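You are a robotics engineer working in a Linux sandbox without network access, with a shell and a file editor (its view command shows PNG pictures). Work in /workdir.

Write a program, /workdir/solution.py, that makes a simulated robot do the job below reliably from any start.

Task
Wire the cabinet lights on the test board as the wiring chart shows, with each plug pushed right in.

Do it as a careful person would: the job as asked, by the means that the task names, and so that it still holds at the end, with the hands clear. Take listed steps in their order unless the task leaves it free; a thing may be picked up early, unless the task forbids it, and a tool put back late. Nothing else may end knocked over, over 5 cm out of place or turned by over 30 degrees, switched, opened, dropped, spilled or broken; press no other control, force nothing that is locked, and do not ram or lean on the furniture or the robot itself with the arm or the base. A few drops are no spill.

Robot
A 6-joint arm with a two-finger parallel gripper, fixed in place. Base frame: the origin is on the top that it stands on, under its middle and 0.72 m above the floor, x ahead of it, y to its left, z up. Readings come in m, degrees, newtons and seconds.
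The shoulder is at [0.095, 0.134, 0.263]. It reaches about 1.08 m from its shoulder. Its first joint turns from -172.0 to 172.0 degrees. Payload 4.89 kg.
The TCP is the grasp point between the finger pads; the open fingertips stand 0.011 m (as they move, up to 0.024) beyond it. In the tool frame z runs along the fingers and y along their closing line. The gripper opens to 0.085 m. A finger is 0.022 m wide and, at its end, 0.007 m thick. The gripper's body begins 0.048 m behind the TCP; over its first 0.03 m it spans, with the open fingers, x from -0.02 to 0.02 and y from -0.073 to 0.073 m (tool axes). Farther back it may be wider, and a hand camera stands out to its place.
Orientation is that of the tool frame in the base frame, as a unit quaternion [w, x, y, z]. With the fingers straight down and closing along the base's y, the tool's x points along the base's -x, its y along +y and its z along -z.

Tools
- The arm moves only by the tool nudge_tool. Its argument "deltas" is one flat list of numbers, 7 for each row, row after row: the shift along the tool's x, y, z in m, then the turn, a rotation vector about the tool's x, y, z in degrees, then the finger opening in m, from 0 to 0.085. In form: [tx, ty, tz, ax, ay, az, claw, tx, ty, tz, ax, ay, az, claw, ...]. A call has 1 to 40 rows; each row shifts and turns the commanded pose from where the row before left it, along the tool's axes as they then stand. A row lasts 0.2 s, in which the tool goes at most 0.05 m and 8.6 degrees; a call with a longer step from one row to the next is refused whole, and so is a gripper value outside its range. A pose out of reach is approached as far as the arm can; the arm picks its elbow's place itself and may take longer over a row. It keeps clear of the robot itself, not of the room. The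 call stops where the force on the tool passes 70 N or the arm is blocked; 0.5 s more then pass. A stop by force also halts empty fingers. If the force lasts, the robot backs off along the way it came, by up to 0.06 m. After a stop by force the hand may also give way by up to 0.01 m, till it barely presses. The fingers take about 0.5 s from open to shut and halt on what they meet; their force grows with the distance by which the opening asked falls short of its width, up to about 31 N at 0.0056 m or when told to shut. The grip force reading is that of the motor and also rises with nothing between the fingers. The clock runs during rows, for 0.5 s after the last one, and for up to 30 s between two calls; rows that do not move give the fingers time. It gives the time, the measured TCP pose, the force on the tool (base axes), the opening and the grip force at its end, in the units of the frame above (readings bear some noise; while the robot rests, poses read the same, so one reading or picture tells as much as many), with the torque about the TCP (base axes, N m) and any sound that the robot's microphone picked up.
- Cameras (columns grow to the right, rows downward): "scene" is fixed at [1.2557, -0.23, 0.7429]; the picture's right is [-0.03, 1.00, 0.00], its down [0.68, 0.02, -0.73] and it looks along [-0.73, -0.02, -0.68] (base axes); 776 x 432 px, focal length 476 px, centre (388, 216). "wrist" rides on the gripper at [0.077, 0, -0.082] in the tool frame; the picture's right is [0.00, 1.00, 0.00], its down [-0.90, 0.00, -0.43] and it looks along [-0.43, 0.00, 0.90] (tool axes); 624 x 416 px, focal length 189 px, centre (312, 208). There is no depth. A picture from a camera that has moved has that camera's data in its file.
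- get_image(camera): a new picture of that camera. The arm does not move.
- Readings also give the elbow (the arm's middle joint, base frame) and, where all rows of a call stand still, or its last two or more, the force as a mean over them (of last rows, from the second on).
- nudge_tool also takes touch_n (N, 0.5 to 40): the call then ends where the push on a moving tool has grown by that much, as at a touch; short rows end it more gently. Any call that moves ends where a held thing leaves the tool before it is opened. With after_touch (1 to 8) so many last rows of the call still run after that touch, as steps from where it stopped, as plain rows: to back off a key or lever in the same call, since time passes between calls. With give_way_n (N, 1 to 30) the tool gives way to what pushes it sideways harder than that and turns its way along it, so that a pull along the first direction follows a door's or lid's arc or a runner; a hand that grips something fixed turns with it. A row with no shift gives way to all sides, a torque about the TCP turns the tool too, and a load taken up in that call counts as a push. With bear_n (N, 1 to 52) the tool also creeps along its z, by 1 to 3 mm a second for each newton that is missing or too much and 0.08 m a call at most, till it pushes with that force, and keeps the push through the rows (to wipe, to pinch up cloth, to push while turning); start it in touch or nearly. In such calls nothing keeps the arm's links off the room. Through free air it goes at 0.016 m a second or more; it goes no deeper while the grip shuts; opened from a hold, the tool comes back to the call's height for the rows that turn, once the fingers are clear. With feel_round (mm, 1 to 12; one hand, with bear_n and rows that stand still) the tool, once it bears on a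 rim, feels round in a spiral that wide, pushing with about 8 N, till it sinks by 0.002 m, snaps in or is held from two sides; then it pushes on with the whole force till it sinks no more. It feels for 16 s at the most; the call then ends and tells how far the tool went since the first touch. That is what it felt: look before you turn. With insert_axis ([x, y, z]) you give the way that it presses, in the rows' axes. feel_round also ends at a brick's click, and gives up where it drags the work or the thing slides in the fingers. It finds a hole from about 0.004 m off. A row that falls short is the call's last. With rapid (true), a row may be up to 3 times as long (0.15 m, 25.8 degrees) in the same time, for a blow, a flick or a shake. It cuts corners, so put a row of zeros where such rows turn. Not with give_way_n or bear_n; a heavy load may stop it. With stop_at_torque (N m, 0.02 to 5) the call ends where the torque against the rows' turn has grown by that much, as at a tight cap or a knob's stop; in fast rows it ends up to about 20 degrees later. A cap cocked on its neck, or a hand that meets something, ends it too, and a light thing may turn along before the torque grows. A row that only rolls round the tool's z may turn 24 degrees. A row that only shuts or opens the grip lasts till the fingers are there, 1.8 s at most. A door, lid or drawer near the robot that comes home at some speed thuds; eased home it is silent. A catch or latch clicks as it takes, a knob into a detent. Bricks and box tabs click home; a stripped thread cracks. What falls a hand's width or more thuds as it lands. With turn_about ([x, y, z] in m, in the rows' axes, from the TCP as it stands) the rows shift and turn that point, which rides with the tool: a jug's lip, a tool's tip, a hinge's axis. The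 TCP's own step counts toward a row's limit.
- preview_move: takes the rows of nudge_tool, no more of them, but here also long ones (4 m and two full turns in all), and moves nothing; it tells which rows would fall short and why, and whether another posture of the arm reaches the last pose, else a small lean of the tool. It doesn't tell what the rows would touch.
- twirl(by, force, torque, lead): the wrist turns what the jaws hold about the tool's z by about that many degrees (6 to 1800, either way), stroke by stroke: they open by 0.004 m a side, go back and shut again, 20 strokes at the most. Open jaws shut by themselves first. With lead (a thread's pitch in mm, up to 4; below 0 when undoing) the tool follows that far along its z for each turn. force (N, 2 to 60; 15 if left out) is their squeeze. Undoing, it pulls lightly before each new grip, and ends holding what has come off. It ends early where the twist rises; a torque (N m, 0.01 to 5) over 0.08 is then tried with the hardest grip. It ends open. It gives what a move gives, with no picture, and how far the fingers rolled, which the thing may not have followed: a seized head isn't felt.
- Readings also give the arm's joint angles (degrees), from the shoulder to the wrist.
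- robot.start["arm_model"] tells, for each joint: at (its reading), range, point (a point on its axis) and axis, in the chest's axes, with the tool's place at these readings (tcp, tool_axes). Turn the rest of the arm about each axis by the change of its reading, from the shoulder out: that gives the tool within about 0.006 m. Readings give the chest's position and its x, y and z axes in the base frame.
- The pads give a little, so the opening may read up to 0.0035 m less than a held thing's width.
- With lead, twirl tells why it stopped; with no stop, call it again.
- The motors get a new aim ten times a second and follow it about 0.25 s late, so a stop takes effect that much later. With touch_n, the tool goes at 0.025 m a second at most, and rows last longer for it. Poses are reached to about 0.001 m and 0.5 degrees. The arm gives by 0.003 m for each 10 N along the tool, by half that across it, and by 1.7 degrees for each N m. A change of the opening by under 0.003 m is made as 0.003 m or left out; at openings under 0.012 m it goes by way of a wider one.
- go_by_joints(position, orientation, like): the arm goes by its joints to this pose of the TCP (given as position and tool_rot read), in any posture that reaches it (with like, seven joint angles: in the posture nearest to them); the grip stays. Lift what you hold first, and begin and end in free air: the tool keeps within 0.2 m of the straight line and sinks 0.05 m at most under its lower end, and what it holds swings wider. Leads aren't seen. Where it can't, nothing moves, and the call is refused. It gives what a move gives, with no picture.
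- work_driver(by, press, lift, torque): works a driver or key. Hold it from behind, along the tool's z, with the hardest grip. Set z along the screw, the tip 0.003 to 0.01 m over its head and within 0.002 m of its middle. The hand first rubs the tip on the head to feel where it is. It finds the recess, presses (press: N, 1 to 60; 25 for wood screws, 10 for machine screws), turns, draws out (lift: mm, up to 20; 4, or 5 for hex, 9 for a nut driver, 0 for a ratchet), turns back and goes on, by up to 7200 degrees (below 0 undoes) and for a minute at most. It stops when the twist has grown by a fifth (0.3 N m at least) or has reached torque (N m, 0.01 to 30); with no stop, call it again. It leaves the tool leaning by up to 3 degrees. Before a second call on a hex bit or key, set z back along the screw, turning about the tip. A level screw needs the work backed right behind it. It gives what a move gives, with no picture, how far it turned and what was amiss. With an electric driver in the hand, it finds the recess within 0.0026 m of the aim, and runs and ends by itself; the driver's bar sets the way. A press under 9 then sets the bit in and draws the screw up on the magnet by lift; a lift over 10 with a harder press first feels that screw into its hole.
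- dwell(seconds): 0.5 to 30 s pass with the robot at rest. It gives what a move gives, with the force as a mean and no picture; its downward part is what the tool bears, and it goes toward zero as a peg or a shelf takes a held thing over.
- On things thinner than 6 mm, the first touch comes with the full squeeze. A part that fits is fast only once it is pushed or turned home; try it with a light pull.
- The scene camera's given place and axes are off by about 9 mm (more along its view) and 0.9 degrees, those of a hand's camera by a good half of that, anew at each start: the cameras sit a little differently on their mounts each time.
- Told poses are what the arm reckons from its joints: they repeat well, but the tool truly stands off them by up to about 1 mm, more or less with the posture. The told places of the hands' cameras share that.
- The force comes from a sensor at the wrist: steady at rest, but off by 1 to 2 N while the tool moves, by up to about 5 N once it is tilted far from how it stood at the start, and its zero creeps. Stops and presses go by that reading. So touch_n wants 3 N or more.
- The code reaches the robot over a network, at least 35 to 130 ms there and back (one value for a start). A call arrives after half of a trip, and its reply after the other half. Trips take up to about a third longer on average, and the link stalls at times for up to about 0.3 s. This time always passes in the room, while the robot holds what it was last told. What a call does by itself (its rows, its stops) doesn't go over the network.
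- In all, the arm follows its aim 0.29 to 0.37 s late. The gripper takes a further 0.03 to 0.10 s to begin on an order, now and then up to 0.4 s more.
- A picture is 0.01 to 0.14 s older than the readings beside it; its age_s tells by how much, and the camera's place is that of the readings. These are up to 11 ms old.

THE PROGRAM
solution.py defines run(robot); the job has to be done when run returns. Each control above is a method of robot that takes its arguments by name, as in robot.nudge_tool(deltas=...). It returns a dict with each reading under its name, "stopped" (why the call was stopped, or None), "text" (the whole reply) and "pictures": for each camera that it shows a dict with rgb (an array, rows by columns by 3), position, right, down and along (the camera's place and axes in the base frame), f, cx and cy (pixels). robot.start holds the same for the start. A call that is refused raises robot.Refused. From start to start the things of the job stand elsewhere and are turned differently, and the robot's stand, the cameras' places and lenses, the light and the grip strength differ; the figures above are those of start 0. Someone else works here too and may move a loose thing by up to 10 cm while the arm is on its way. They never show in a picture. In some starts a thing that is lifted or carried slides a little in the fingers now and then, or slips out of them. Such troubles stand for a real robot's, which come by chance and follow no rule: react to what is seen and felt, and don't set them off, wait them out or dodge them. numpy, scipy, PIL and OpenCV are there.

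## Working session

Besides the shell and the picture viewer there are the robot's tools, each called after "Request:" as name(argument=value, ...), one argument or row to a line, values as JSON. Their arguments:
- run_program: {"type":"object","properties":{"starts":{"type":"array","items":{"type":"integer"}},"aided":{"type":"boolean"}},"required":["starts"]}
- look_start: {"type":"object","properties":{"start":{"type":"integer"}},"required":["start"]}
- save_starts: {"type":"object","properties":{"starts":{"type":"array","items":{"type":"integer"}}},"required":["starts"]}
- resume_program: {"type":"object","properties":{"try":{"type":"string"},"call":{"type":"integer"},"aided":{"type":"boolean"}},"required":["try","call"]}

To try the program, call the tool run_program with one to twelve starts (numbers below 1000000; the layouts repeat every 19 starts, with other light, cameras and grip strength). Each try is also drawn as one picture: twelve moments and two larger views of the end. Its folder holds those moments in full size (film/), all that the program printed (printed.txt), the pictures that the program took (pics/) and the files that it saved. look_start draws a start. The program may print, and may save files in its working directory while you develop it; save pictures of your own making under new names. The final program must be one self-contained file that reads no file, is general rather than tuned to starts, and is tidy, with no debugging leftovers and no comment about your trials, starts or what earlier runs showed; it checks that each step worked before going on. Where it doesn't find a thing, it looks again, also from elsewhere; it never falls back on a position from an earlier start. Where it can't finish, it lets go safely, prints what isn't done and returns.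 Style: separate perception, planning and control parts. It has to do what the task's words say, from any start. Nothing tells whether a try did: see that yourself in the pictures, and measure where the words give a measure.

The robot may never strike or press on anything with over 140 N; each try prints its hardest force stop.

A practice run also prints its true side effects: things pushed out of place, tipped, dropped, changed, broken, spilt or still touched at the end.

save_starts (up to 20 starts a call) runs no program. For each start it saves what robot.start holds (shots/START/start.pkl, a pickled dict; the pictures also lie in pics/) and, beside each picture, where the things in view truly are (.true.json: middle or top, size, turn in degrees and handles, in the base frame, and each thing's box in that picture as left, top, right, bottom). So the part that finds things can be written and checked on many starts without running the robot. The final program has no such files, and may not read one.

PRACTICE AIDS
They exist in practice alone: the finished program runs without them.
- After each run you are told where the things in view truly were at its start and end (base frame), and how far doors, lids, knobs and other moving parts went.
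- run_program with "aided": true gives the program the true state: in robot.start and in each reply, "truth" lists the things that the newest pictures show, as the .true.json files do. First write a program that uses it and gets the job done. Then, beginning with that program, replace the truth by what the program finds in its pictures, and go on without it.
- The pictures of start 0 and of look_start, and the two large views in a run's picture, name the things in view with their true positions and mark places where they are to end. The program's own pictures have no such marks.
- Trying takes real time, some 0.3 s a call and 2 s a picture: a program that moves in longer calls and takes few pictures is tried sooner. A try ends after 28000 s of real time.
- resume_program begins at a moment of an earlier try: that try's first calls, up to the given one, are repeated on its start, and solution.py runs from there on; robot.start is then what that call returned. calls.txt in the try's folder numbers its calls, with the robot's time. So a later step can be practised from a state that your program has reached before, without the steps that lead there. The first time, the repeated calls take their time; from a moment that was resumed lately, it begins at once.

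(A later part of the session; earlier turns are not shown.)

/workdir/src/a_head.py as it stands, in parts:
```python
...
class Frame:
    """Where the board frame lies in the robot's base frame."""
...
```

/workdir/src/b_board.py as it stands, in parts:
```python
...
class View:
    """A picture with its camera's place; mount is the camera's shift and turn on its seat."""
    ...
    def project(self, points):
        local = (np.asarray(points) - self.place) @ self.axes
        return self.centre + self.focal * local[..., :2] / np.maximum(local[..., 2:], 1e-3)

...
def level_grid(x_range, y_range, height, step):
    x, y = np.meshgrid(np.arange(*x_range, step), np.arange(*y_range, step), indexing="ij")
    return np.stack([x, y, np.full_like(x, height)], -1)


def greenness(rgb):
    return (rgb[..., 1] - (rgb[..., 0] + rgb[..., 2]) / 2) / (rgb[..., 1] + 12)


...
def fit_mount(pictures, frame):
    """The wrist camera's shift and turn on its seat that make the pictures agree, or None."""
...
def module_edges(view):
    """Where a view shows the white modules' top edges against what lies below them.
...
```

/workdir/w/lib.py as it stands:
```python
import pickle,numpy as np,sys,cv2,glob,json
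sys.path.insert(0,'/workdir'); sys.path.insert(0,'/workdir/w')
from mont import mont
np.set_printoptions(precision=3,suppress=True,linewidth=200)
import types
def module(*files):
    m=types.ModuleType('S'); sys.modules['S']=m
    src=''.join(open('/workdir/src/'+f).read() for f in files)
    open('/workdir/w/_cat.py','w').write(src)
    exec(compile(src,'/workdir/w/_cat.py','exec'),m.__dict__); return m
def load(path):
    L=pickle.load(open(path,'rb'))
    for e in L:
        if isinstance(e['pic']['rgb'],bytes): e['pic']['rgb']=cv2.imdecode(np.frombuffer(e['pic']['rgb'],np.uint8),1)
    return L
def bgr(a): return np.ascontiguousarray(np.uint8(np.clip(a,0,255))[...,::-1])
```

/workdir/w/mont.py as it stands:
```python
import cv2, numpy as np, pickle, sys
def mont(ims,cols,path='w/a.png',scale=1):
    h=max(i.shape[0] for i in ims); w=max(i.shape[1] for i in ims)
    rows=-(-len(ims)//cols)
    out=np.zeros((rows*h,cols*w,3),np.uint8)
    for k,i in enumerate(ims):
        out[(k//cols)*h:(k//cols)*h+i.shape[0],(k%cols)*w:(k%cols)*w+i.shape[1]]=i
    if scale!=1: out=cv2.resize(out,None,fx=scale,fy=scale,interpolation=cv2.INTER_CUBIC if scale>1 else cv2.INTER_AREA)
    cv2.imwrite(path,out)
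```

Request:
run_program(
  starts=[30,31,32,33,34,35,36,37,40],
)

```text
start 30: the simulator could not run this start; take another

start 31: the program ran to its end; ended at 27 s after 21 calls; force stops 0; side effects: none; picture: runs/010_start31/film.png
truly, at the start (base frame, m): white lead middle [0.284, 0.23, 0.002]; white plug middle [0.198, 0.191, 0.006], turned 96.0 degrees; white plug middle [0.192, 0.25, 0.006], turned 96.0 degrees; white lead middle [0.372, 0.374, 0.002]; white plug middle [0.303, 0.309, 0.006], turned 115.0 degrees; white plug middle [0.278, 0.364, 0.006], turned 115.0 degrees; white lead middle [0.342, 0.472, 0.003]; white plug middle [0.263, 0.42, 0.006], turned 107.0 degrees; white plug middle [0.247, 0.477, 0.007], turned 103.0 degrees; black lead middle [0.328, 0.521, 0.003]; black plug middle [0.233, 0.537, 0.006], turned 65.0 degrees; black plug middle [0.264, 0.588, 0.006], turned 62.0 degrees; blue lead middle [0.283, 0.652, 0.002]; blue plug middle [0.192, 0.616, 0.006], turned 94.0 degrees; blue plug middle [0.188, 0.677, 0.006], turned 93.0 degrees; white lead middle [0.364, 0.7, 0.003]
truly, at the end (base frame, m): white lead middle [0.284, 0.23, 0.002]; white plug middle [0.198, 0.191, 0.006], turned 96.0 degrees; white plug middle [0.192, 0.25, 0.006], turned 96.0 degrees; white lead middle [0.372, 0.374, 0.002]; white plug middle [0.303, 0.309, 0.006], turned 115.0 degrees; white plug middle [0.278, 0.364, 0.006], turned 115.0 degrees; white lead middle [0.342, 0.472, 0.003]; white plug middle [0.263, 0.42, 0.006], turned 107.0 degrees; white plug middle [0.247, 0.477, 0.007], turned 103.0 degrees; black lead middle [0.328, 0.521, 0.003]; black plug middle [0.233, 0.537, 0.006], turned 65.0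 degrees; black plug middle [0.264, 0.588, 0.006], turned 62.0 degrees; blue lead middle [0.283, 0.652, 0.002]; blue plug middle [0.192, 0.616, 0.006], turned 94.0 degrees; blue plug middle [0.188, 0.677, 0.006], turned 93.0 degrees; white lead middle [0.364, 0.7, 0.003]

start 32: the program ran to its end; ended at 24 s after 23 calls; force stops 0; side effects: none; picture: runs/010_start32/film.png
truly, at the start (base frame, m): white lead middle [0.348, 0.127, 0.002]; white plug middle [0.253, 0.129, 0.006], turned 70.0 degrees; white plug middle [0.273, 0.186, 0.006], turned 70.0 degrees; white lead middle [0.423, 0.293, 0.002]; white plug middle [0.346, 0.237, 0.006], turned 108.0 degrees; white plug middle [0.328, 0.294, 0.006], turned 108.0 degrees; white lead middle [0.343, 0.371, 0.002]; white plug middle [0.252, 0.345, 0.006], turned 87.0 degrees; white plug middle [0.255, 0.405, 0.006], turned 87.0 degrees; black lead middle [0.372, 0.503, 0.002]; black plug middle [0.294, 0.448, 0.006], turned 106.0 degrees; black plug middle [0.277, 0.506, 0.006], turned 106.0 degrees; blue lead middle [0.355, 0.664, 0.002]; blue plug middle [0.28, 0.602, 0.006], turned 111.0 degrees; blue plug middle [0.258, 0.658, 0.006], turned 111.0 degrees; white lead middle [0.43, 0.755, 0.003]
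truly, at the end (base frame, m): white lead middle [0.348, 0.127, 0.002]; white plug middle [0.253, 0.129, 0.006], turned 70.0 degrees; white plug middle [0.273, 0.186, 0.006], turned 70.0 degrees; white lead middle [0.423, 0.293, 0.002]; white plug middle [0.346, 0.237, 0.006], turned 108.0 degrees; white plug middle [0.328, 0.294, 0.006], turned 108.0 degrees; white lead middle [0.343, 0.371, 0.002]; white plug middle [0.252, 0.345, 0.006], turned 87.0 degrees; white plug middle [0.255, 0.405, 0.006], turned 87.0 degrees; black lead middle [0.372, 0.503, 0.002]; black plug middle [0.294, 0.448, 0.006], turned 106.0 degrees; black plug middle [0.277, 0.506, 0.006], turned 106.0 degrees; blue lead middle [0.355, 0.664, 0.002]; blue plug middle [0.28, 0.602, 0.006], turned 111.0 degrees; blue plug middle [0.258, 0.658, 0.006], turned 111.0 degrees; white lead middle [0.43, 0.755, 0.003]

start 33: the program ran to its end; ended at 25 s after 19 calls; force stops 0; side effects: none; picture: runs/010_start33/film.png
truly, at the start (base frame, m): white lead middle [0.356, 0.128, 0.002]; white plug middle [0.263, 0.151, 0.006], turned 58.0 degrees; white plug middle [0.295, 0.202, 0.006], turned 58.0 degrees; white lead middle [0.349, 0.268, 0.002]; white plug middle [0.254, 0.268, 0.006], turned 71.0 degrees; white plug middle [0.273, 0.325, 0.006], turned 71.0 degrees; white lead middle [0.35, 0.379, 0.002]; white plug middle [0.255, 0.389, 0.006], turned 66.0 degrees; white plug middle [0.28, 0.443, 0.006], turned 66.0 degrees; black lead middle [0.393, 0.546, 0.002]; black plug middle [0.299, 0.528, 0.006], turned 82.0 degrees; black plug middle [0.308, 0.588, 0.006], turned 82.0 degrees; blue lead middle [0.332, 0.626, 0.002]; blue plug middle [0.234, 0.617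, 0.006], turned 75.0 degrees; blue plug middle [0.249, 0.675, 0.006], turned 75.0 degrees; white lead middle [0.323, 0.806, 0.002]
truly, at the end (base frame, m): white lead middle [0.356, 0.128, 0.002]; white plug middle [0.263, 0.151, 0.006], turned 58.0 degrees; white plug middle [0.295, 0.202, 0.006], turned 58.0 degrees; white lead middle [0.349, 0.268, 0.002]; white plug middle [0.254, 0.268, 0.006], turned 71.0 degrees; white plug middle [0.273, 0.325, 0.006], turned 71.0 degrees; white lead middle [0.35, 0.379, 0.002]; white plug middle [0.255, 0.389, 0.006], turned 66.0 degrees; white plug middle [0.28, 0.443, 0.006], turned 66.0 degrees; black lead middle [0.393, 0.546, 0.002]; black plug middle [0.299, 0.528, 0.006], turned 82.0 degrees; black plug middle [0.308, 0.588, 0.006], turned 82.0 degrees; blue lead middle [0.332, 0.626, 0.002]; blue plug middle [0.234, 0.617, 0.006], turned 75.0 degrees; blue plug middle [0.249, 0.675, 0.006], turned 75.0 degrees; white lead middle [0.323, 0.806, 0.002]

start 34: the program crashed; ended at 14 s after 8 calls; force stops 0; side effects: none; picture: runs/010_start34/film.png
truly, at the start (base frame, m): white lead middle [0.39, 0.206, 0.002]; white plug middle [0.32, 0.143, 0.006], turned 113.0 degrees; white plug middle [0.296, 0.198, 0.006], turned 113.0 degrees; white lead middle [0.434, 0.327, 0.002]; white plug middle [0.349, 0.284, 0.006], turned 98.0 degrees; white plug middle [0.341, 0.344, 0.006], turned 98.0 degrees; white lead middle [0.438, 0.503, 0.003]; white plug middle [0.383, 0.423, 0.006], turned 126.0 degrees; white plug middle [0.35, 0.474, 0.007], turned 129.0 degrees; black lead middle [0.414, 0.553, 0.003]; black plug middle [0.325, 0.516, 0.006], turned 95.0 degrees; black plug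 middle [0.322, 0.576, 0.006], turned 93.0 degrees; blue lead middle [0.429, 0.736, 0.002]; blue plug middle [0.359, 0.668, 0.006], turned 116.0 degrees; blue plug middle [0.333, 0.722, 0.006], turned 116.0 degrees; white lead middle [0.452, 0.812, 0.004]
truly, at the end (base frame, m): white lead middle [0.39, 0.206, 0.002]; white plug middle [0.32, 0.143, 0.006], turned 113.0 degrees; white plug middle [0.296, 0.198, 0.006], turned 113.0 degrees; white lead middle [0.434, 0.327, 0.002]; white plug middle [0.349, 0.284, 0.006], turned 98.0 degrees; white plug middle [0.341, 0.344, 0.006], turned 98.0 degrees; white lead middle [0.438, 0.503, 0.003]; white plug middle [0.383, 0.423, 0.006], turned 126.0 degrees; white plug middle [0.35, 0.474, 0.007], turned 129.0 degrees; black lead middle [0.414, 0.553, 0.003]; black plug middle [0.325, 0.516, 0.006], turned 95.0 degrees; black plug middle [0.322, 0.576, 0.006], turned 93.0 degrees; blue lead middle [0.429, 0.736, 0.002]; blue plug middle [0.359, 0.668, 0.006], turned 116.0 degrees; blue plug middle [0.333, 0.722, 0.006], turned 116.0 degrees; white lead middle [0.452, 0.812, 0.004]
Traceback (most recent call last):
  File "solution.py", line 442, in run
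    h=Hand((0.165,y,0.18)); arm.follow(arm.leg(h),arm.leg(h)); arm.picture()
                            ~~~~~~~~~~^^^^^^^^^^^^^^^^^^^^^^^
  File "solution.py", line 396, in follow
    rows, aims = self._rows(legs)
                 ~~~~~~~~~~^^^^^^
  File "solution.py", line 373, in _rows
    start, (place, axes), rows, aims = self.target, self.aim, [], []
                                       ^^^^^^^^^^^
  File "solution.py", line 355, in target
    return Hand.from_axes(*self.frame.from_base(*self.aim))
                           ^^^^^^^^^^^^^^^^^^^^
AttributeError: 'NoneType' object has no attribute 'from_base'

start 35: the program ran to its end; ended at 23 s after 19 calls; force stops 0; side effects: none; picture: runs/010_start35/film.png
truly, at the start (base frame, m): white lead middle [0.387, 0.135, 0.002]; white plug middle [0.296, 0.107, 0.006], turned 89.0 degrees; white plug middle [0.297, 0.167, 0.006], turned 89.0 degrees; white lead middle [0.418, 0.27, 0.002]; white plug middle [0.316, 0.28, 0.006], turned 72.0 degrees; white plug middle [0.358, 0.337, 0.006], turned 64.0 degrees; white lead middle [0.451, 0.372, 0.002]; white plug middle [0.357, 0.382, 0.006], turned 66.0 degrees; white plug middle [0.381, 0.437, 0.006], turned 66.0 degrees; black lead middle [0.36, 0.453, 0.003]; black plug middle [0.288, 0.39, 0.006], turned 74.0 degrees; black plug middle [0.305, 0.447, 0.006], turned 74.0 degrees; blue lead middle [0.382, 0.613, 0.002]; blue plug middle [0.285, 0.61, 0.006], turned 73.0 degrees; blue plug middle [0.302, 0.668, 0.006], turned 73.0 degrees; white lead middle [0.477, 0.729, 0.002]
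truly, at the end (base frame, m): white lead middle [0.387, 0.135, 0.002]; white plug middle [0.296, 0.107, 0.006], turned 89.0 degrees; white plug middle [0.297, 0.167, 0.006], turned 89.0 degrees; white lead middle [0.418, 0.27, 0.002]; white plug middle [0.316, 0.28, 0.006], turned 72.0 degrees; white plug middle [0.358, 0.337, 0.006], turned 64.0 degrees; white lead middle [0.451, 0.372, 0.002]; white plug middle [0.357, 0.382, 0.006], turned 66.0 degrees; white plug middle [0.381, 0.437, 0.006], turned 66.0 degrees; black lead middle [0.36, 0.453, 0.003]; black plug middle [0.288, 0.39, 0.006], turned 74.0 degrees; black plug middle [0.305, 0.447, 0.006], turned 74.0 degrees; blue lead middle [0.382, 0.613, 0.002]; blue plug middle [0.285, 0.61, 0.006], turned 73.0 degrees; blue plug middle [0.302, 0.668, 0.006], turned 73.0 degrees; white lead middle [0.477, 0.729, 0.002]

start 36: the program ran to its end; ended at 3 s after 1 calls; force stops 0; side effects: none; picture: runs/010_start36/film.png
truly, at the start (base frame, m): white lead middle [0.361, 0.201, 0.002]; white plug middle [0.267, 0.188, 0.006], turned 80.0 degrees; white plug middle [0.278, 0.247, 0.006], turned 80.0 degrees; white lead middle [0.338, 0.347, 0.002]; white plug middle [0.253, 0.306, 0.006], turned 97.0 degrees; white plug middle [0.245, 0.365, 0.006], turned 97.0 degrees; white lead middle [0.39, 0.444, 0.002]; white plug middle [0.302, 0.41, 0.006], turned 93.0 degrees; white plug middle [0.299, 0.47, 0.006], turned 92.0 degrees; black lead middle [0.366, 0.525, 0.002]; black plug middle [0.273, 0.546, 0.006], turned 59.0 degrees; black plug middle [0.304, 0.597, 0.006], turned 59.0 degrees; blue lead middle [0.353, 0.656, 0.002]; blue plug middle [0.257, 0.641, 0.006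], turned 81.0 degrees; blue plug middle [0.266, 0.7, 0.006], turned 81.0 degrees; white lead middle [0.357, 0.834, 0.002]
truly, at the end (base frame, m): white lead middle [0.361, 0.201, 0.002]; white plug middle [0.267, 0.188, 0.006], turned 80.0 degrees; white plug middle [0.278, 0.247, 0.006], turned 80.0 degrees; white lead middle [0.338, 0.347, 0.002]; white plug middle [0.253, 0.306, 0.006], turned 97.0 degrees; white plug middle [0.245, 0.365, 0.006], turned 97.0 degrees; white lead middle [0.39, 0.444, 0.002]; white plug middle [0.302, 0.41, 0.006], turned 93.0 degrees; white plug middle [0.299, 0.47, 0.006], turned 92.0 degrees; black lead middle [0.366, 0.525, 0.002]; black plug middle [0.273, 0.546, 0.006], turned 59.0 degrees; black plug middle [0.304, 0.597, 0.006], turned 59.0 degrees; blue lead middle [0.353, 0.656, 0.002]; blue plug middle [0.257, 0.641, 0.006], turned 81.0 degrees; blue plug middle [0.266, 0.7, 0.006], turned 81.0 degrees; white lead middle [0.357, 0.834, 0.002]

start 37: the program ran to its end; ended at 26 s after 21 calls; force stops 0; side effects: none; picture: runs/010_start37/film.png
truly, at the start (base frame, m): white lead middle [0.296, 0.209, 0.002]; white plug middle [0.209, 0.171, 0.006], turned 95.0 degrees; white plug middle [0.203, 0.231, 0.006], turned 95.0 degrees; white lead middle [0.33, 0.339, 0.002]; white plug middle [0.26, 0.275, 0.006], turned 114.0 degrees; white plug middle [0.236, 0.33, 0.006], turned 114.0 degrees; white lead middle [0.305, 0.46, 0.002]; white plug middle [0.253, 0.392, 0.006], turned 115.0 degrees; white plug middle [0.205, 0.436, 0.006], turned 120.0 degrees; black lead middle [0.321, 0.486, 0.004]; black plug middle [0.226, 0.486, 0.007], turned 71.0 degrees; black plug middle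 [0.246, 0.543, 0.006], turned 73.0 degrees; blue lead middle [0.346, 0.676, 0.002]; blue plug middle [0.258, 0.634, 0.006], turned 97.0 degrees; blue plug middle [0.25, 0.693, 0.006], turned 97.0 degrees; white lead middle [0.332, 0.779, 0.002]
truly, at the end (base frame, m): white lead middle [0.296, 0.209, 0.002]; white plug middle [0.209, 0.171, 0.006], turned 95.0 degrees; white plug middle [0.203, 0.231, 0.006], turned 95.0 degrees; white lead middle [0.33, 0.339, 0.002]; white plug middle [0.26, 0.275, 0.006], turned 114.0 degrees; white plug middle [0.236, 0.33, 0.006], turned 114.0 degrees; white lead middle [0.305, 0.46, 0.002]; white plug middle [0.253, 0.392, 0.006], turned 115.0 degrees; white plug middle [0.205, 0.436, 0.006], turned 120.0 degrees; black lead middle [0.321, 0.486, 0.004]; black plug middle [0.226, 0.486, 0.007], turned 71.0 degrees; black plug middle [0.246, 0.543, 0.006], turned 73.0 degrees; blue lead middle [0.346, 0.676, 0.002]; blue plug middle [0.258, 0.634, 0.006], turned 97.0 degrees; blue plug middle [0.25, 0.693, 0.006], turned 97.0 degrees; white lead middle [0.332, 0.779, 0.002]

start 40: the program ran to its end; ended at 24 s after 18 calls; force stops 0; side effects: none; picture: runs/010_start40/film.png
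truly, at the start (base frame, m): white lead middle [0.464, 0.125, 0.002]; white plug middle [0.375, 0.152, 0.006], turned 55.0 degrees; white plug middle [0.408, 0.202, 0.006], turned 51.0 degrees; white lead middle [0.47, 0.341, 0.002]; white plug middle [0.405, 0.272, 0.006], turned 118.0 degrees; white plug middle [0.377, 0.325, 0.006], turned 118.0 degrees; white lead middle [0.435, 0.446, 0.003]; white plug middle [0.355, 0.395, 0.006], turned 104.0 degrees; white plug middle [0.34, 0.453, 0.007], turned 104.0 degrees; black lead middle [0.417, 0.481, 0.003]; black plug middle [0.321, 0.499, 0.006], turned 61.0 degrees; black plug middle [0.354, 0.548, 0.006], turned 65.0 degrees; blue lead middle [0.456, 0.658, 0.002]; blue plug middle [0.361, 0.639, 0.006], turned 84.0 degrees; blue plug middle [0.368, 0.698, 0.006], turned 84.0 degrees; white lead middle [0.453, 0.773, 0.002]
truly, at the end (base frame, m): white lead middle [0.464, 0.125, 0.002]; white plug middle [0.375, 0.152, 0.006], turned 55.0 degrees; white plug middle [0.408, 0.202, 0.006], turned 51.0 degrees; white lead middle [0.47, 0.341, 0.002]; white plug middle [0.405, 0.272, 0.006], turned 118.0 degrees; white plug middle [0.377, 0.325, 0.006], turned 118.0 degrees; white lead middle [0.435, 0.446, 0.003]; white plug middle [0.355, 0.395, 0.006], turned 104.0 degrees; white plug middle [0.34, 0.453, 0.007], turned 104.0 degrees; black lead middle [0.417, 0.481, 0.003]; black plug middle [0.321, 0.499, 0.006], turned 61.0 degrees; black plug middle [0.354, 0.548, 0.006], turned 65.0 degrees; blue lead middle [0.456, 0.658, 0.002]; blue plug middle [0.361, 0.639, 0.006], turned 84.0 degrees; blue plug middle [0.368, 0.698, 0.006], turned 84.0 degrees; white lead middle [0.453, 0.773, 0.002]
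```

```bash
cd /workdir && for d in runs/010_start*; do echo $d; grep -v '^  ' $d/dbg.txt | grep -v '^-0.3' | sed 's/np.float64//g' | cut -c1-200 ; done; cat runs/010_start36/dbg.txt | cut -c1-400; cat > w/v2.py <<'E'
from lib import *
L=load('runs/010_start34/log.pkl')
ims=[bgr(e['pic']['rgb']) for e in L[:2]]+[cv2.imread('runs/010_start34/pics/000_scene.png'),cv2.imread('runs/010_start36/pics/000_scene.png')]
mont(ims,2)
E
python3 w/v2.py
```

```text
runs/010_start31
Frame(x=(0.14499999999997104), y=(0.5949999999999691), yaw=(0.0)) [0.5581, 0.2297, 0.3039] [10.6, 8.9, 0.0, 101.6, 110.5, 90.0, 10.6]
mount [-0.00453709  0.00362322 -0.00102521  0.00575774  0.00516995 -0.00141488]
Frame(x=(0.13823750674769036), y=(0.5858092264948555), yaw=(0.00039101015849773627))
runs/010_start32
Frame(x=(0.19499999999996998), y=(0.5499999999999701), yaw=(0.0)) [-0.1325, 0.5434, 0.4525] [96.1, 9.3, 0.0, 78.9, 88.2, 90.0, 96.2]
mount [ 0.00633149  0.00084978  0.00098098 -0.00438006  0.01026903  0.00505914]
Frame(x=(0.19078723715227866), y=(0.5343836346726227), yaw=(-0.002178076974706826))
runs/010_start33
Frame(x=(0.18999999999997008), y=(0.5799999999999694), yaw=(0.0)) [0.3546, 0.5275, 0.3429] [48.0, 14.6, 0.0, 88.5, 103.2, 90.0, 48.1]
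mount [ 0.00076009  0.00031127  0.01195552 -0.00445572 -0.00010209  0.00443631]
Frame(x=(0.18836768263473894), y=(0.5857459721207722), yaw=(-0.00024171903460529))
runs/010_start34
Frame(x=(0.2599999999999686), y=(0.6249999999999685), yaw=(0.0)) [0.4719, 0.3632, 0.2745] [27.3, 10.4, 0.0, 104.4, 114.8, 89.9, 27.5]
mount [-0.00024387  0.00066245 -0.00413702 -0.00764444 -0.00485134 -0.00492755]
None
runs/010_start35
Frame(x=(0.2499999999999688), y=(0.5349999999999704), yaw=(0.0)) [-0.0186, 0.474, 0.335] [83.2, -2.0, 0.0, 108.5, 106.6, 90.0, 83.3]
mount [-0.00330324 -0.00336543 -0.00389961  0.01206585  0.006098   -0.00761417]
Frame(x=(0.23971201212457754), y=(0.5363813005529812), yaw=(-0.000882107352123673))
runs/010_start36
Frame(x=(0.21999999999996944), y=(0.5699999999999696), yaw=(0.0)) [0.0069, 0.3879, 0.2419] [77.8, -9.5, 0.0, 129.9, 120.4, 90.0, 77.9]
runs/010_start37
Frame(x=(0.1699999999999705), y=(0.5749999999999695), yaw=(0.0)) [0.467, 0.1966, 0.3116] [8.5, -4.9, 0.0, 114.7, 109.9, 89.9, 8.5]
mount [-0.00013874 -0.0039358   0.01012464 -0.01470705  0.00021983  0.0028991 ]
Frame(x=(0.1367945701824695), y=(0.5855873410515088), yaw=(0.001297314239065454))
runs/010_start40
Frame(x=(0.2699999999999684), y=(0.5499999999999701), yaw=(0.0)) [0.4117, 0.3024, 0.2735] [23.9, -1.1, 0.0, 117.2, 116.2, 90.0, 23.9]
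mount [ 0.00277553  0.00444174  0.00321346 -0.0033769  -0.00193372  0.00956651]
Frame(x=(0.24033556980063128), y=(0.5856672678787932), yaw=(0.0004523693215218172))
Frame(x=np.float64(0.21999999999996944), y=np.float64(0.5699999999999696), yaw=np.float64(0.0)) [0.0069, 0.3879, 0.2419] [77.8, -9.5, 0.0, 129.9, 120.4, 90.0, 77.9]
  mv t3.4 [-213.4, -182.2, 291.7] yaw -0.1 lean 0.0 off [-255.4, -182.2, 166.7] F [0.0, 0.4, -0.3] w 0.0204  
```

View /workdir/w/a.png

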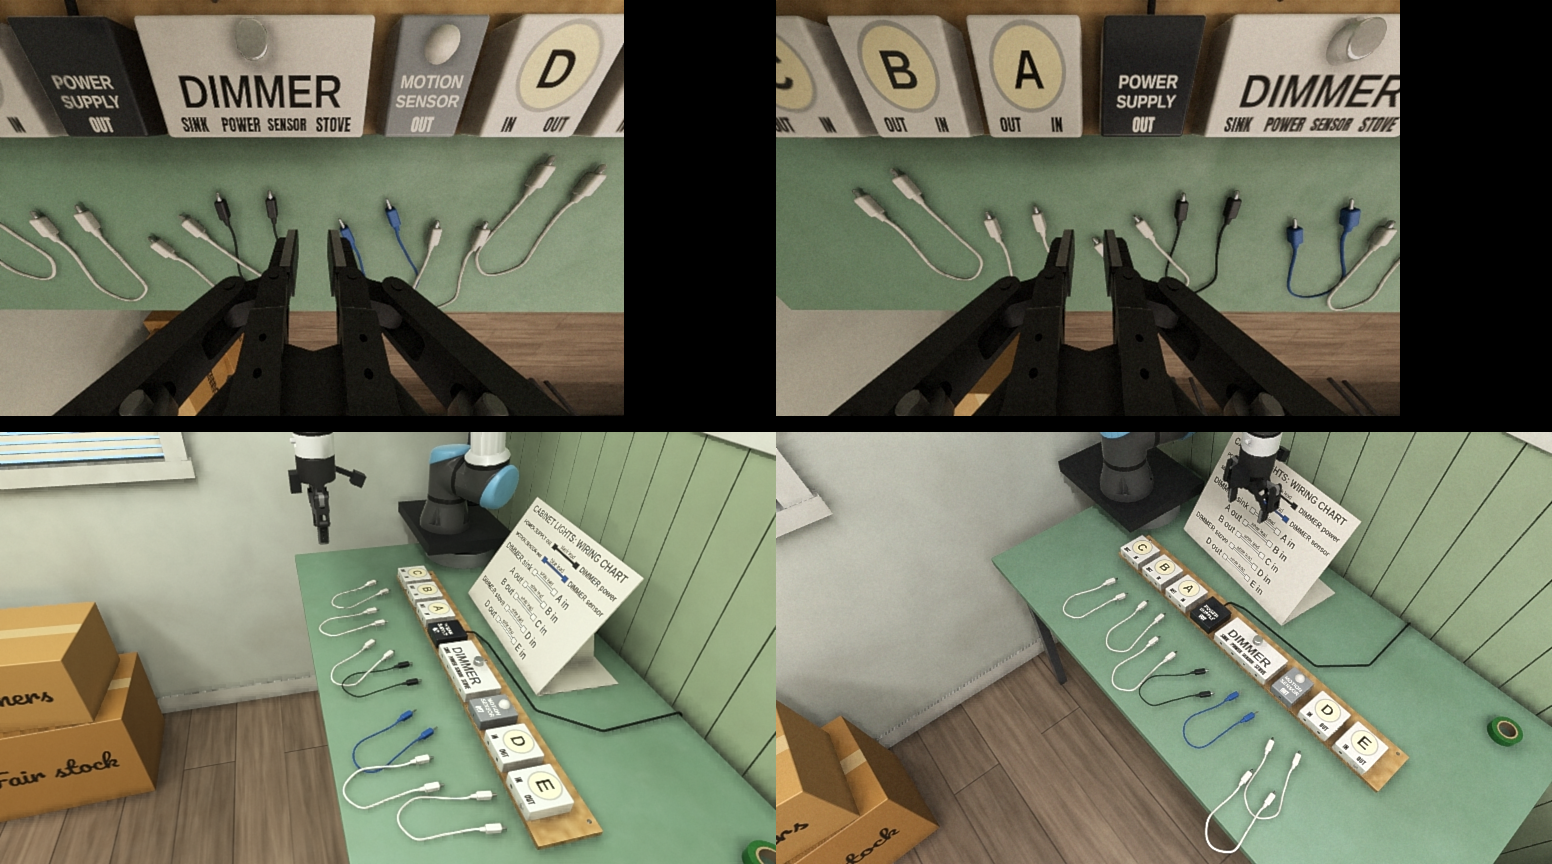

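```bash
cd /workdir && cat > w/t3.py <<'E'
from lib import *
S=module('a_head.py','b_board.py')
from scipy.optimize import least_squares
for d in sorted(glob.glob('runs/009_*')+glob.glob('runs/010_*')+['runs/008_start19','runs/008_start26']):
    try: L=load(d+'/log.pkl')
    except Exception: continue
    if len(L)<4: continue
    pics=[e['pic'] for e in L[:4]]; fr=S.Frame(*L[0]['frame'])
    mount=L[4]['mount'] if len(L)>4 else S.fit_mount(pics,fr)
    f=S.Frame(*L[4]['frame']) if len(L)>4 else S.Frame(0.239,0.585,0)
    edges=[S.module_edges(S.View(p,f,mount)) for p in pics[:3]]
    points, normals, seen = (np.concatenate(part) for part in zip(*edges))
    effect = np.c_[normals[:, :2], np.cross(points, normals)[:, 2], np.ones(len(points))]
    errors = ((seen - points) * normals).sum(1)
    fit = least_squares(lambda c: (effect @ c - errors) * 1000, np.zeros(4),loss="cauchy", f_scale=0.5, x_scale=1e-3)
    print(d[-2:],[(int((normals[:,k]==s).sum())) for k in (0,1) for s in (-1,1)],fit.x*1000,np.median(abs(fit.fun)).round(2),np.array([f.x,f.y,f.yaw])*1000)
E
python3 w/t3.py
```

```text
19 [0, 134, 48, 32] [-0.     0.     0.001  0.362] 0.06 [ 427.957 -299.97   785.744]
26 [139, 143, 48, 32] [ 0.    -0.     0.     0.379] 0.09 [239.588 584.148  -0.344]
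20 [130, 131, 48, 32] [ 0.     0.    -0.     0.264] 0.08 [187.864 585.343  -0.173]
22 [133, 127, 48, 32] [-0.     0.    -0.     0.293] 0.11 [238.277 535.26   -2.546]
23 [128, 135, 48, 32] [ 0.     0.    -0.     0.356] 0.07 [188.244 535.348   0.886]
24 [134, 137, 32, 48] [ 0.     0.001 -0.     0.494] 0.1 [189.089 534.282  -0.328]
25 [131, 127, 32, 48] [0.    0.    0.001 0.348] 0.09 [188.445 535.372  -0.821]
27 [33, 125, 32, 48] [-0.     0.     0.001  0.287] 0.06 [240.258 585.878  -0.382]
28 [148, 152, 48, 32] [ 0.    -0.     0.     0.381] 0.09 [188.097 585.28    0.13 ]
29 [122, 124, 48, 32] [ 0.     0.    -0.001  0.336] 0.08 [138.357 585.857   1.067]
31 [135, 142, 32, 48] [ 0.   -0.   -0.    0.42] 0.1 [138.238 585.809   0.391]
32 [133, 137, 32, 48] [0.    0.    0.001 0.328] 0.07 [190.787 534.384  -2.178]
33 [123, 126, 48, 32] [-0.    0.   -0.    0.27] 0.08 [188.368 585.746  -0.242]
34 [135, 142, 16, 32] [ 1.167 -1.356 -0.466  0.374] 0.09 [239. 585.   0.]
35 [137, 141, 48, 32] [ 0.     0.    -0.     0.354] 0.08 [239.712 536.381  -0.882]
37 [0, 130, 42, 28] [ 0.001 -0.    -0.001  0.255] 0.09 [136.795 585.587   1.297]
40 [0, 152, 45, 30] [-0.     0.     0.     0.342] 0.1 [240.336 585.667   0.452]
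```

```bash
cd /workdir && cut -c1-150 runs/006_start1/printed.txt | head -70; sed -n 1,60p runs/006_start1/solution.py | grep -n "def \|step" | head -20
```

```text
go [300. 420. 280.] err [ 0.4  0.5 -0.5] ang [ 0.2  0.1 -0. ] F [-0.2, 0.2, 0.0] T [-0.03, -0.03, -0.01] w 0.0852 0.1  t 2.5 
go [279. 394.  90.] err [-0.5  0.2 -0.4] ang [-0.1  0.  -0. ] F [0.5, 0.0, 0.1] T [0.0, 0.07, 0.0] w 0.03 0.1  t 4.2 
{'name': 'white plug', 'centre': [0.249, 0.394, 0.006], 'size': [0.012, 0.012, 0.045], 'yaw': 86.0, 'tilt': 90, 'foot_top_z': [0.0, 0.012]}
go [254.5 393.6  40. ] err [-0.4  0.4  0.7] ang [-0.1 -0.1 -0.3] F [0.2, 0.1, -0.1] T [-0.01, 0.03, 0.01] w 0.03 0.0  t 5.4 
go [254.5 393.6  25.5] err [ 0.2 -0.  -0.4] ang [-0.1  0.   0.2] F [0.1, 0.2, -0.2] T [-0.02, 0.01, 0.01] w 0.03 0.0  t 6.3 
go [254.5 393.6  25.5] err [-0.3 -0.   0.5] ang [-0.1  0.1  0.2] F [0.6, 0.7, -0.3] T [-0.08, 0.09, 0.0] w 0.03 0.1  t 7.3 
rel [0 0 0] at [254.2 393.6  26.1] F [0.3, 0.1, 0.0] T [-0.01, 0.04, 0.0] w 0.012 35.6  t 8.5 {'mean force': [-0.02, 0.14, 0.43]}
go [254.5 393.6  48.1] err [ 0.2  0.3 -0.5] ang [ 0.2  0.1 -0.2] F [-0.2, 0.1, -0.1] T [0.0, -0.01, -0.01] w 0.012 35.8  t 9.5 
go [228.  379.   45.1] err [0.2 0.  0.5] ang [0.1 0.1 0.1] F [0.1, 0.6, -0.3] T [-0.08, 0.03, 0.01] w 0.012 35.5  t 10.6 
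go [228.  379.   45.1] err [-0.1  0.3 -0.6] ang [0.1 0.1 0.1] F [0.5, 0.6, -0.2] T [-0.08, 0.06, 0.0] w 0.012 35.5  t 11.5 
go [228.  379.   45.1] err [-0.1  0.1  0.3] ang [-0.2 -0.6 -0.3] F [0.2, 0.4, -0.1] T [-0.05, 0.03, -0.01] w 0.012 36.3  t 12.4 
rel [-6.  0.  0.] at [222.2 378.2  45.3] F [0.7, 0.2, -0.2] T [-0.03, 0.1, 0.0] w 0.012 36.5  t 13.4 
rel [-1.5  0.   0. ] at [220.4 378.9  45.3] F [0.5, 0.1, -0.1] T [-0.01, 0.08, -0.02] w 0.012 35.8  t 14.4 
rel [-1.5  0.   0. ] at [219.1 378.4  45.3] F [0.7, 0.2, -0.2] T [-0.02, 0.1, 0.0] w 0.012 35.5  t 15.3 
rel [-1.5  0.   0. ] at [217.7 378.6  45.7] F [1.2, -1.6, 1.7] T [-0.05, 0.11, 0.04] w 0.012 35.6  t 16.2 
rel [-1.5  0.   0. ] at [217.3 378.6  45.7] F [2.4, -2.0, 3.3] T [-0.04, 0.13, 0.05] w 0.012 35.8  t 17.1 
rel [-1.5  0.   0. ] at [215.5 378.6  45.9] F [3.4, -1.5, 3.2] T [-0.07, 0.17, 0.04] w 0.012 35.4  t 18.0 
rel [-1.5  0.   0. ] at [214.8 378.3  46.2] F [5.2, -0.3, 2.9] T [0.05, 0.09, -0.01] w 0.012 35.9  t 18.9 
rel [-1.5  0.   0. ] at [213.6 378.5  46. ] F [7.2, -0.4, 2.4] T [0.02, -0.03, 0.0] w 0.012 36.0  t 19.9 
rel [-1.5  0.   0. ] at [212.8 378.5  46.4] F [8.6, -0.1, 2.4] T [-0.02, -0.08, 0.0] w 0.012 36.0  t 20.8 
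rel [-1.5  0.   0. ] at [212.1 378.4  46.2] F [10.7, -1.0, 1.9] T [-0.02, -0.1, 0.03] w 0.012 35.6  t 21.7 
rel [-1.5  0.   0. ] at [210.4 378.5  46.3] F [11.1, -1.7, 1.9] T [-0.05, -0.08, 0.04] w 0.012 35.7  t 22.6 
rel [-1.5  0.   0. ] at [208.8 378.4  46.3] F [11.1, -0.5, 1.7] T [-0.04, -0.06, 0.02] w 0.012 36.0  t 23.5 {'heard': 'snap'}
rel [-1.5  0.   0. ] at [207.8 378.3  46.3] F [12.3, -0.7, 2.1] T [-0.09, -0.09, 0.0] w 0.012 36.3  t 24.4 
rel [-1.5  0.   0. ] at [207.8 378.2  46.3] F [16.1, -2.0, 1.6] T [-0.09, -0.16, 0.03] w 0.012 36.0  t 25.6 
rel [-1.5  0.   0. ] at [207.7 378.1  46.4] F [19.6, -0.8, 0.3] T [-0.07, -0.16, -0.04] w 0.012 35.5  t 26.5 
rel [-1.5  0.   0. ] at [207.7 378.1  46.4] F [25.5, -3.2, -0.5] T [-0.08, -0.25, -0.01] w 0.012 36.1  t 27.4 
rel [-1.5  0.   0. ] at [207.6 378.1  46.5] F [29.0, -4.4, -0.6] T [-0.13, -0.28, 0.01] w 0.012 35.9  t 28.3 
rel [3. 0. 0.] at [207.6 378.1  46.5] F [22.5, -1.9, -0.6] T [-0.09, -0.32, -0.02] w 0.012 35.7  t 29.3 
rel [3. 0. 0.] at [207.8 378.1  46.3] F [13.5, -0.6, 0.6] T [-0.09, -0.13, 0.0] w 0.012 35.3  t 30.2 
rel [0 0 0] at [207.8 378.   46.2] F [0.3, 0.2, -0.1] T [-0.02, 0.06, 0.0] w 0.024 0.0  t 31.8 {'mean force': [0.51, 0.62, -0.17]}
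rel [ 0.  0. 40.] at [204.6 378.2  84.9] F [0.4, 0.2, -0.6] T [-0.02, 0.07, -0.01] w 0.024 0.1  t 32.7 
go [283. 454.  90.] err [-0.1  0.7  0.5] ang [ 0.1 -0.2 -0.1] F [0.1, 0.2, -0.3] T [-0.02, 0.01, -0.01] w 0.03 0.1  t 34.1 
{'name': 'white plug', 'centre': [0.252, 0.454, 0.006], 'size': [0.012, 0.012, 0.045], 'yaw': 76.0, 'tilt': 90, 'foot_top_z': [0.0, 0.012]}
go [257.3 452.7  40. ] err [-0.2  0.1 -0.6] ang [0.1 0.1 0. ] F [0.4, 0.1, -0.1] T [-0.01, 0.06, 0.0] w 0.03 0.1  t 35.3 
go [257.3 452.7  25.5] err [-0.3 -0.1  0.1] ang [-0.3  0.  -0.1] F [-0.1, 0.3, 0.3] T [-0.04, 0.01, 0.0] w 0.03 0.0  t 36.2 
go [257.3 452.7  25.5] err [-0.4 -0.2  0. ] ang [ 0.1  0.2 -0.1] F [-0.1, 0.0, 0.1] T [0.02, 0.0, 0.01] w 0.03 0.0  t 37.1 
rel [0 0 0] at [258.  452.3  25.5] F [0.3, 0.0, 0.1] T [-0.01, 0.06, 0.0] w 0.012 35.7  t 38.5 {'mean force': [0.03, 0.13, 0.44]}
go [257.3 452.7  47.5] err [-0.1  0.1  0.2] ang [0.  0.1 0.4] F [0.1, 0.2, -0.3] T [-0.02, 0.03, -0.01] w 0.012 36.1  t 39.5 
go [228.  528.3  44.5] err [-0.6  0.2 -0.2] ang [-0.  -0.2  0.1] F [0.2, 0.1, 0.1] T [-0.01, 0.05, -0.01] w 0.012 35.4  t 41.1 
go [228.  528.3  44.5] err [0.4 0.1 0.7] ang [-0.1 -0.2 -0.3] F [0.0, 0.4, -0.3] T [-0.04, 0.01, -0.02] w 0.012 35.6  t 42.0 
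go [228.  528.3  44.5] err [ 0.3  0.3 -0.4] ang [-0.2  0.3  0.2] F [0.1, -0.1, -0.1] T [0.02, 0.03, -0.01] w 0.012 35.3  t 42.9 
rel [-6.  0.  0.] at [221.9 528.   43.9] F [0.4, 0.3, -0.5] T [-0.04, 0.07, 0.0] w 0.012 36.3  t 43.9 
rel [-1.5  0.   0. ] at [220.8 528.4  43.8] F [0.3, 0.2, -0.3] T [-0.03, 0.05, -0.01] w 0.012 35.2  t 44.8 
rel [-1.5  0.   0. ] at [218.5 527.9  43.7] F [0.3, -0.1, -0.4] T [0.03, 0.05, 0.0] w 0.012 35.8  t 45.8 
rel [-1.5  0.   0. ] at [217.8 527.6  44.9] F [1.1, -3.2, 1.5] T [-0.07, 0.08, 0.08] w 0.012 35.8  t 46.7 
rel [-1.5  0.   0. ] at [216.9 527.4  44.9] F [3.5, -2.9, 3.2] T [-0.08, 0.07, 0.07] w 0.012 36.2  t 47.6 
rel [-1.5  0.   0. ] at [215.9 527.5  44.8] F [5.3, -2.8, 2.8] T [-0.1, 0.07, 0.08] w 0.012 36.3  t 48.5 
rel [-1.5  0.   0. ] at [215.1 527.6  44.9] F [7.6, -4.0, 3.0] T [-0.1, 0.06, 0.1] w 0.012 35.9  t 49.4 
rel [-1.5  0.   0. ] at [214.3 527.7  45.2] F [10.5, -4.8, 2.7] T [-0.12, 0.01, 0.13] w 0.012 35.9  t 50.3 
rel [-1.5  0.   0. ] at [213.8 527.7  45.3] F [11.7, -4.9, 2.4] T [-0.09, -0.08, 0.12] w 0.012 35.7  t 51.2 
rel [-1.5  0.   0. ] at [213.2 527.3  45.3] F [14.2, -2.6, 1.6] T [-0.05, -0.12, 0.07] w 0.012 35.8  t 52.1 
rel [-1.5  0.   0. ] at [211.  527.4  45.1] F [12.8, -2.7, 2.0] T [-0.08, -0.18, 0.07] w 0.012 35.7  t 53.1 
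rel [-1.5  0.   0. ] at [209.2 527.4  45.3] F [12.8, -2.6, 2.0] T [-0.09, -0.17, 0.06] w 0.012 35.7  t 54.0 {'heard': 'snap'}
rel [-1.5  0.   0. ] at [208.8 527.3  45.3] F [13.9, -1.8, 1.5] T [-0.06, -0.22, 0.05] w 0.012 34.9  t 54.9 
rel [-1.5  0.   0. ] at [208.7 527.4  45.4] F [20.1, -3.7, 0.6] T [-0.07, -0.34, 0.11] w 0.012 35.5  t 55.8 
rel [-1.5  0.   0. ] at [208.7 527.5  45.5] F [22.7, -4.8, 0.7] T [-0.11, -0.33, 0.11] w 0.012 35.7  t 56.7 
rel [-1.5  0.   0. ] at [208.7 527.5  45.5] F [26.7, -2.5, -0.2] T [-0.14, -0.28, 0.13] w 0.012 35.6  t 57.6 
rel [-1.5  0.   0. ] at [208.6 527.4  45.5] F [32.3, -4.4, -0.2] T [-0.14, -0.34, 0.13] w 0.012 35.5  t 58.5 
rel [3. 0. 0.] at [208.6 527.4  45.5] F [23.7, -1.3, 0.0] T [-0.13, -0.38, 0.08] w 0.012 35.8  t 59.6 
rel [3. 0. 0.] at [208.7 527.4  45.4] F [14.3, -1.6, 0.9] T [-0.08, -0.35, 0.03] w 0.012 35.7  t 60.5 
rel [0 0 0] at [208.8 527.3  45.3] F [0.2, 0.2, -0.2] T [-0.01, 0.05, 0.0] w 0.024 0.0  t 62.0 {'mean force': [0.27, 0.59, -0.13]}
rel [ 0.  0. 40.] at [204.7 527.9  84. ] F [0.0, 0.2, -0.3] T [-0.02, 0.0, -0.02] w 0.024 0.2  t 62.9 
go [330. 450. 140.] err [-0.3  0.4  0.9] ang [ 0.3 -0.   0.2] F [0.0, 0.7, -0.5] T [-0.09, 0.01, -0.02] w 0.024 0.0  t 64.7 
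3:def R_of(q): return Rot.from_quat([q[1],q[2],q[3],q[0]]).as_matrix()
4:def down(psi,tilt=0.0):
10:    def __init__(s,robot):
12:    def rows(s,p,R,w,step=0.045,astep=8.0):
14:        n=int(max(1,np.ceil(np.linalg.norm(p-s.p)/step),np.ceil(np.degrees(np.linalg.norm(rv))/astep)))
20:    def go(s,p,R=None,w=None,step=0.045,hold=0,**kw):
22:        rows=s.rows(p,R,w,step)+[0,0,0,0,0,0,w]*hold
29:    def gj(s,p,R):
34:    def rel(s,d,w=None,n=1,hold=0,**kw):
41:    def pic(s,cam='wrist'):
46:    def save(s): pickle.dump(s.log,open('log.pkl','wb'))
47:def plug(a,name,near):
53:def do(a,name,near,ysock,dy=0,dz=0):
```

```bash
cd /workdir && cat > w/v3.py <<'E'
from lib import *
S=module('a_head.py','b_board.py')
L=load('runs/008_start26/log.pkl')
ims=[]
def crop(e,c):
    v=S.View(e['pic'],S.Frame(*e['frame']),e['mount'])
    g=S.level_grid((c[0]-0.035,c[0]+0.035),(c[1]-0.03,c[1]+0.03),0.006,0.0002)
    p=v.project(g).astype(np.float32)
    r=cv2.remap(v.rgb,p[...,0],p[...,1],cv2.INTER_CUBIC)
    print((np.array(c)-v.place[:2]).round(3),v.place[2], S.greenness(r)[[5,175],[5,150]],r[5,5],r[175,150])
    return bgr(r),cv2.cvtColor(np.uint8(np.clip(128+S.greenness(r)*500,0,255)),8)
C=[(L[7],(0.13,-0.44)),(L[7],(0.145,-0.38)),(L[8],(0.095,-0.087)),(L[8],(0.105,0.08)),(L[8],(0.15,-0.157))]
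a=[crop(*c) for c in C]
mont([x[0] for x in a]+[x[1] for x in a],5)
E
python3 w/v3.py
```

```text
[ 0.035 -0.106] 0.15458596772254873 [0.188 0.191] [ 82.034 104.986  83.885] [ 81.482 104.831  83.554]
[ 0.05  -0.046] 0.15458596772254873 [0.057 0.188] [77.341 79.885 71.893] [69.65  88.638 69.865]
[-0.    -0.023] 0.15429280289507383 [0.189 0.135] [ 86.833 110.001  86.953] [59.094 70.312 59.291]
[0.01  0.144] 0.15429280289507383 [ 0.167 -0.087] [134.617 164.112 134.847] [ 86.914 120.793 177.758]
[ 0.055 -0.093] 0.15429280289507383 [0.192 0.084] [ 90.379 115.132  91.015] [90.354 93.354 78.575]
```

View /workdir/w/a.png

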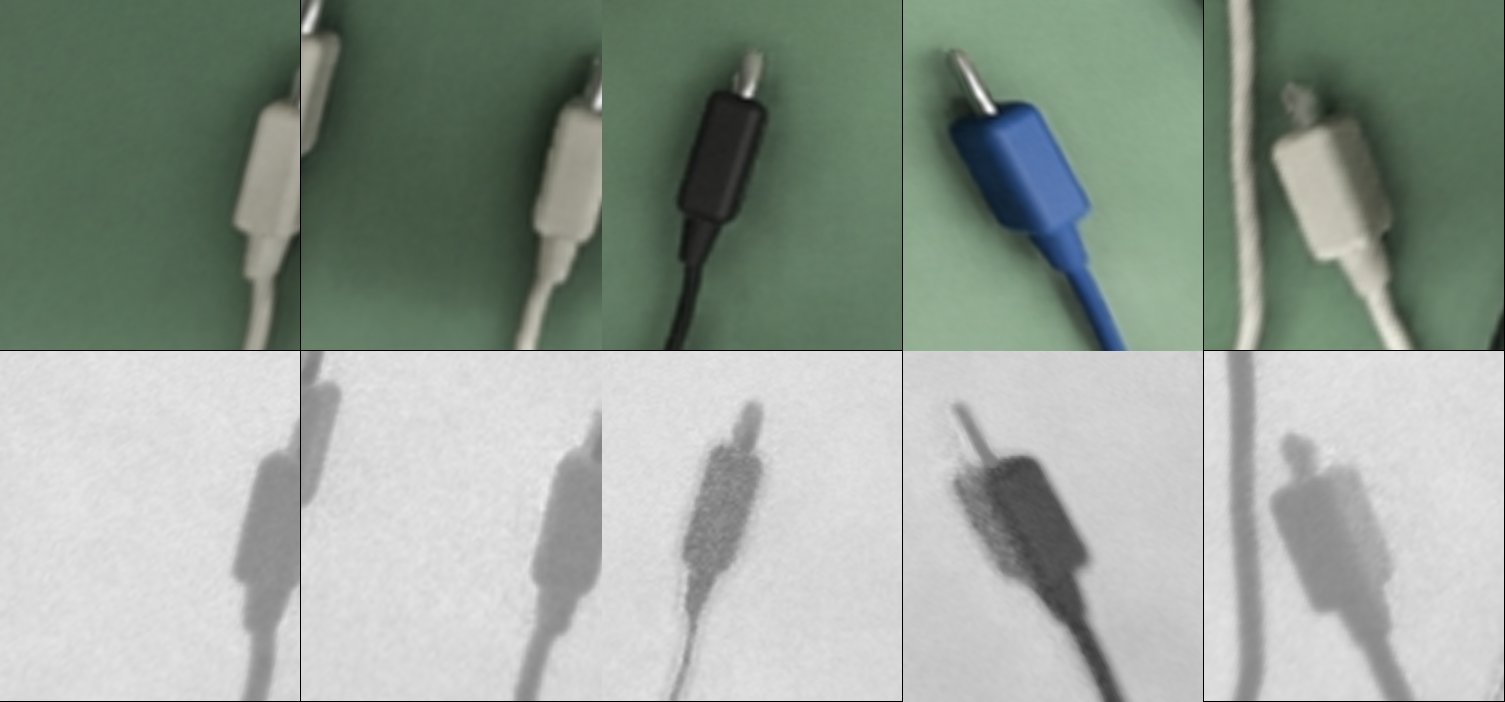

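```bash
cd /workdir && cat >> w/lib.py <<'E'
def surveys():
    for d in sorted(glob.glob('runs/009_*')+glob.glob('runs/010_*')+['runs/008_start19','runs/008_start26'],key=lambda d:d[-2:]):
        try: L=load(d+'/log.pkl')
        except Exception: continue
        if len(L)>=7: yield d[-2:],L
E
cat > w/v4.py <<'E'
from lib import *
acc=None;out=[]
side,down=np.meshgrid(np.arange(-1.5,1.5,0.004),np.arange(-0.3,1.1,0.004))
for n,L in surveys():
    m=None
    for e in L[:7]:
        p=e['pic']; r=cv2.remap(p['rgb'],np.float32(p['cx']-.5+side*p['f']),np.float32(p['cy']-.5+down*p['f']),1,borderMode=cv2.BORDER_REPLICATE).astype(float).mean(-1)
        m=r if m is None else np.maximum(m,r)
    print(n,round(p['f']),end='; ')
    acc=m if acc is None else np.minimum(acc,m)
im=cv2.cvtColor(np.uint8(acc),8)
lim=np.interp(abs(side[0]),[0,0.21,0.30,0.52,1.5],[0.05,0.05,0.27,0.29,1.0])
for c,l in enumerate(lim): im[min(int((l+0.3)/0.004),349),c]=(0,0,255)
mont([im],1)
E
python3 w/v4.py
```

```text
19 189; 20 189; 22 189; 23 189; 24 189; 25 189; 26 189; 27 189; 28 189; 29 189; 31 189; 32 189; 33 189; 35 189; 37 189; 40 189; 
```

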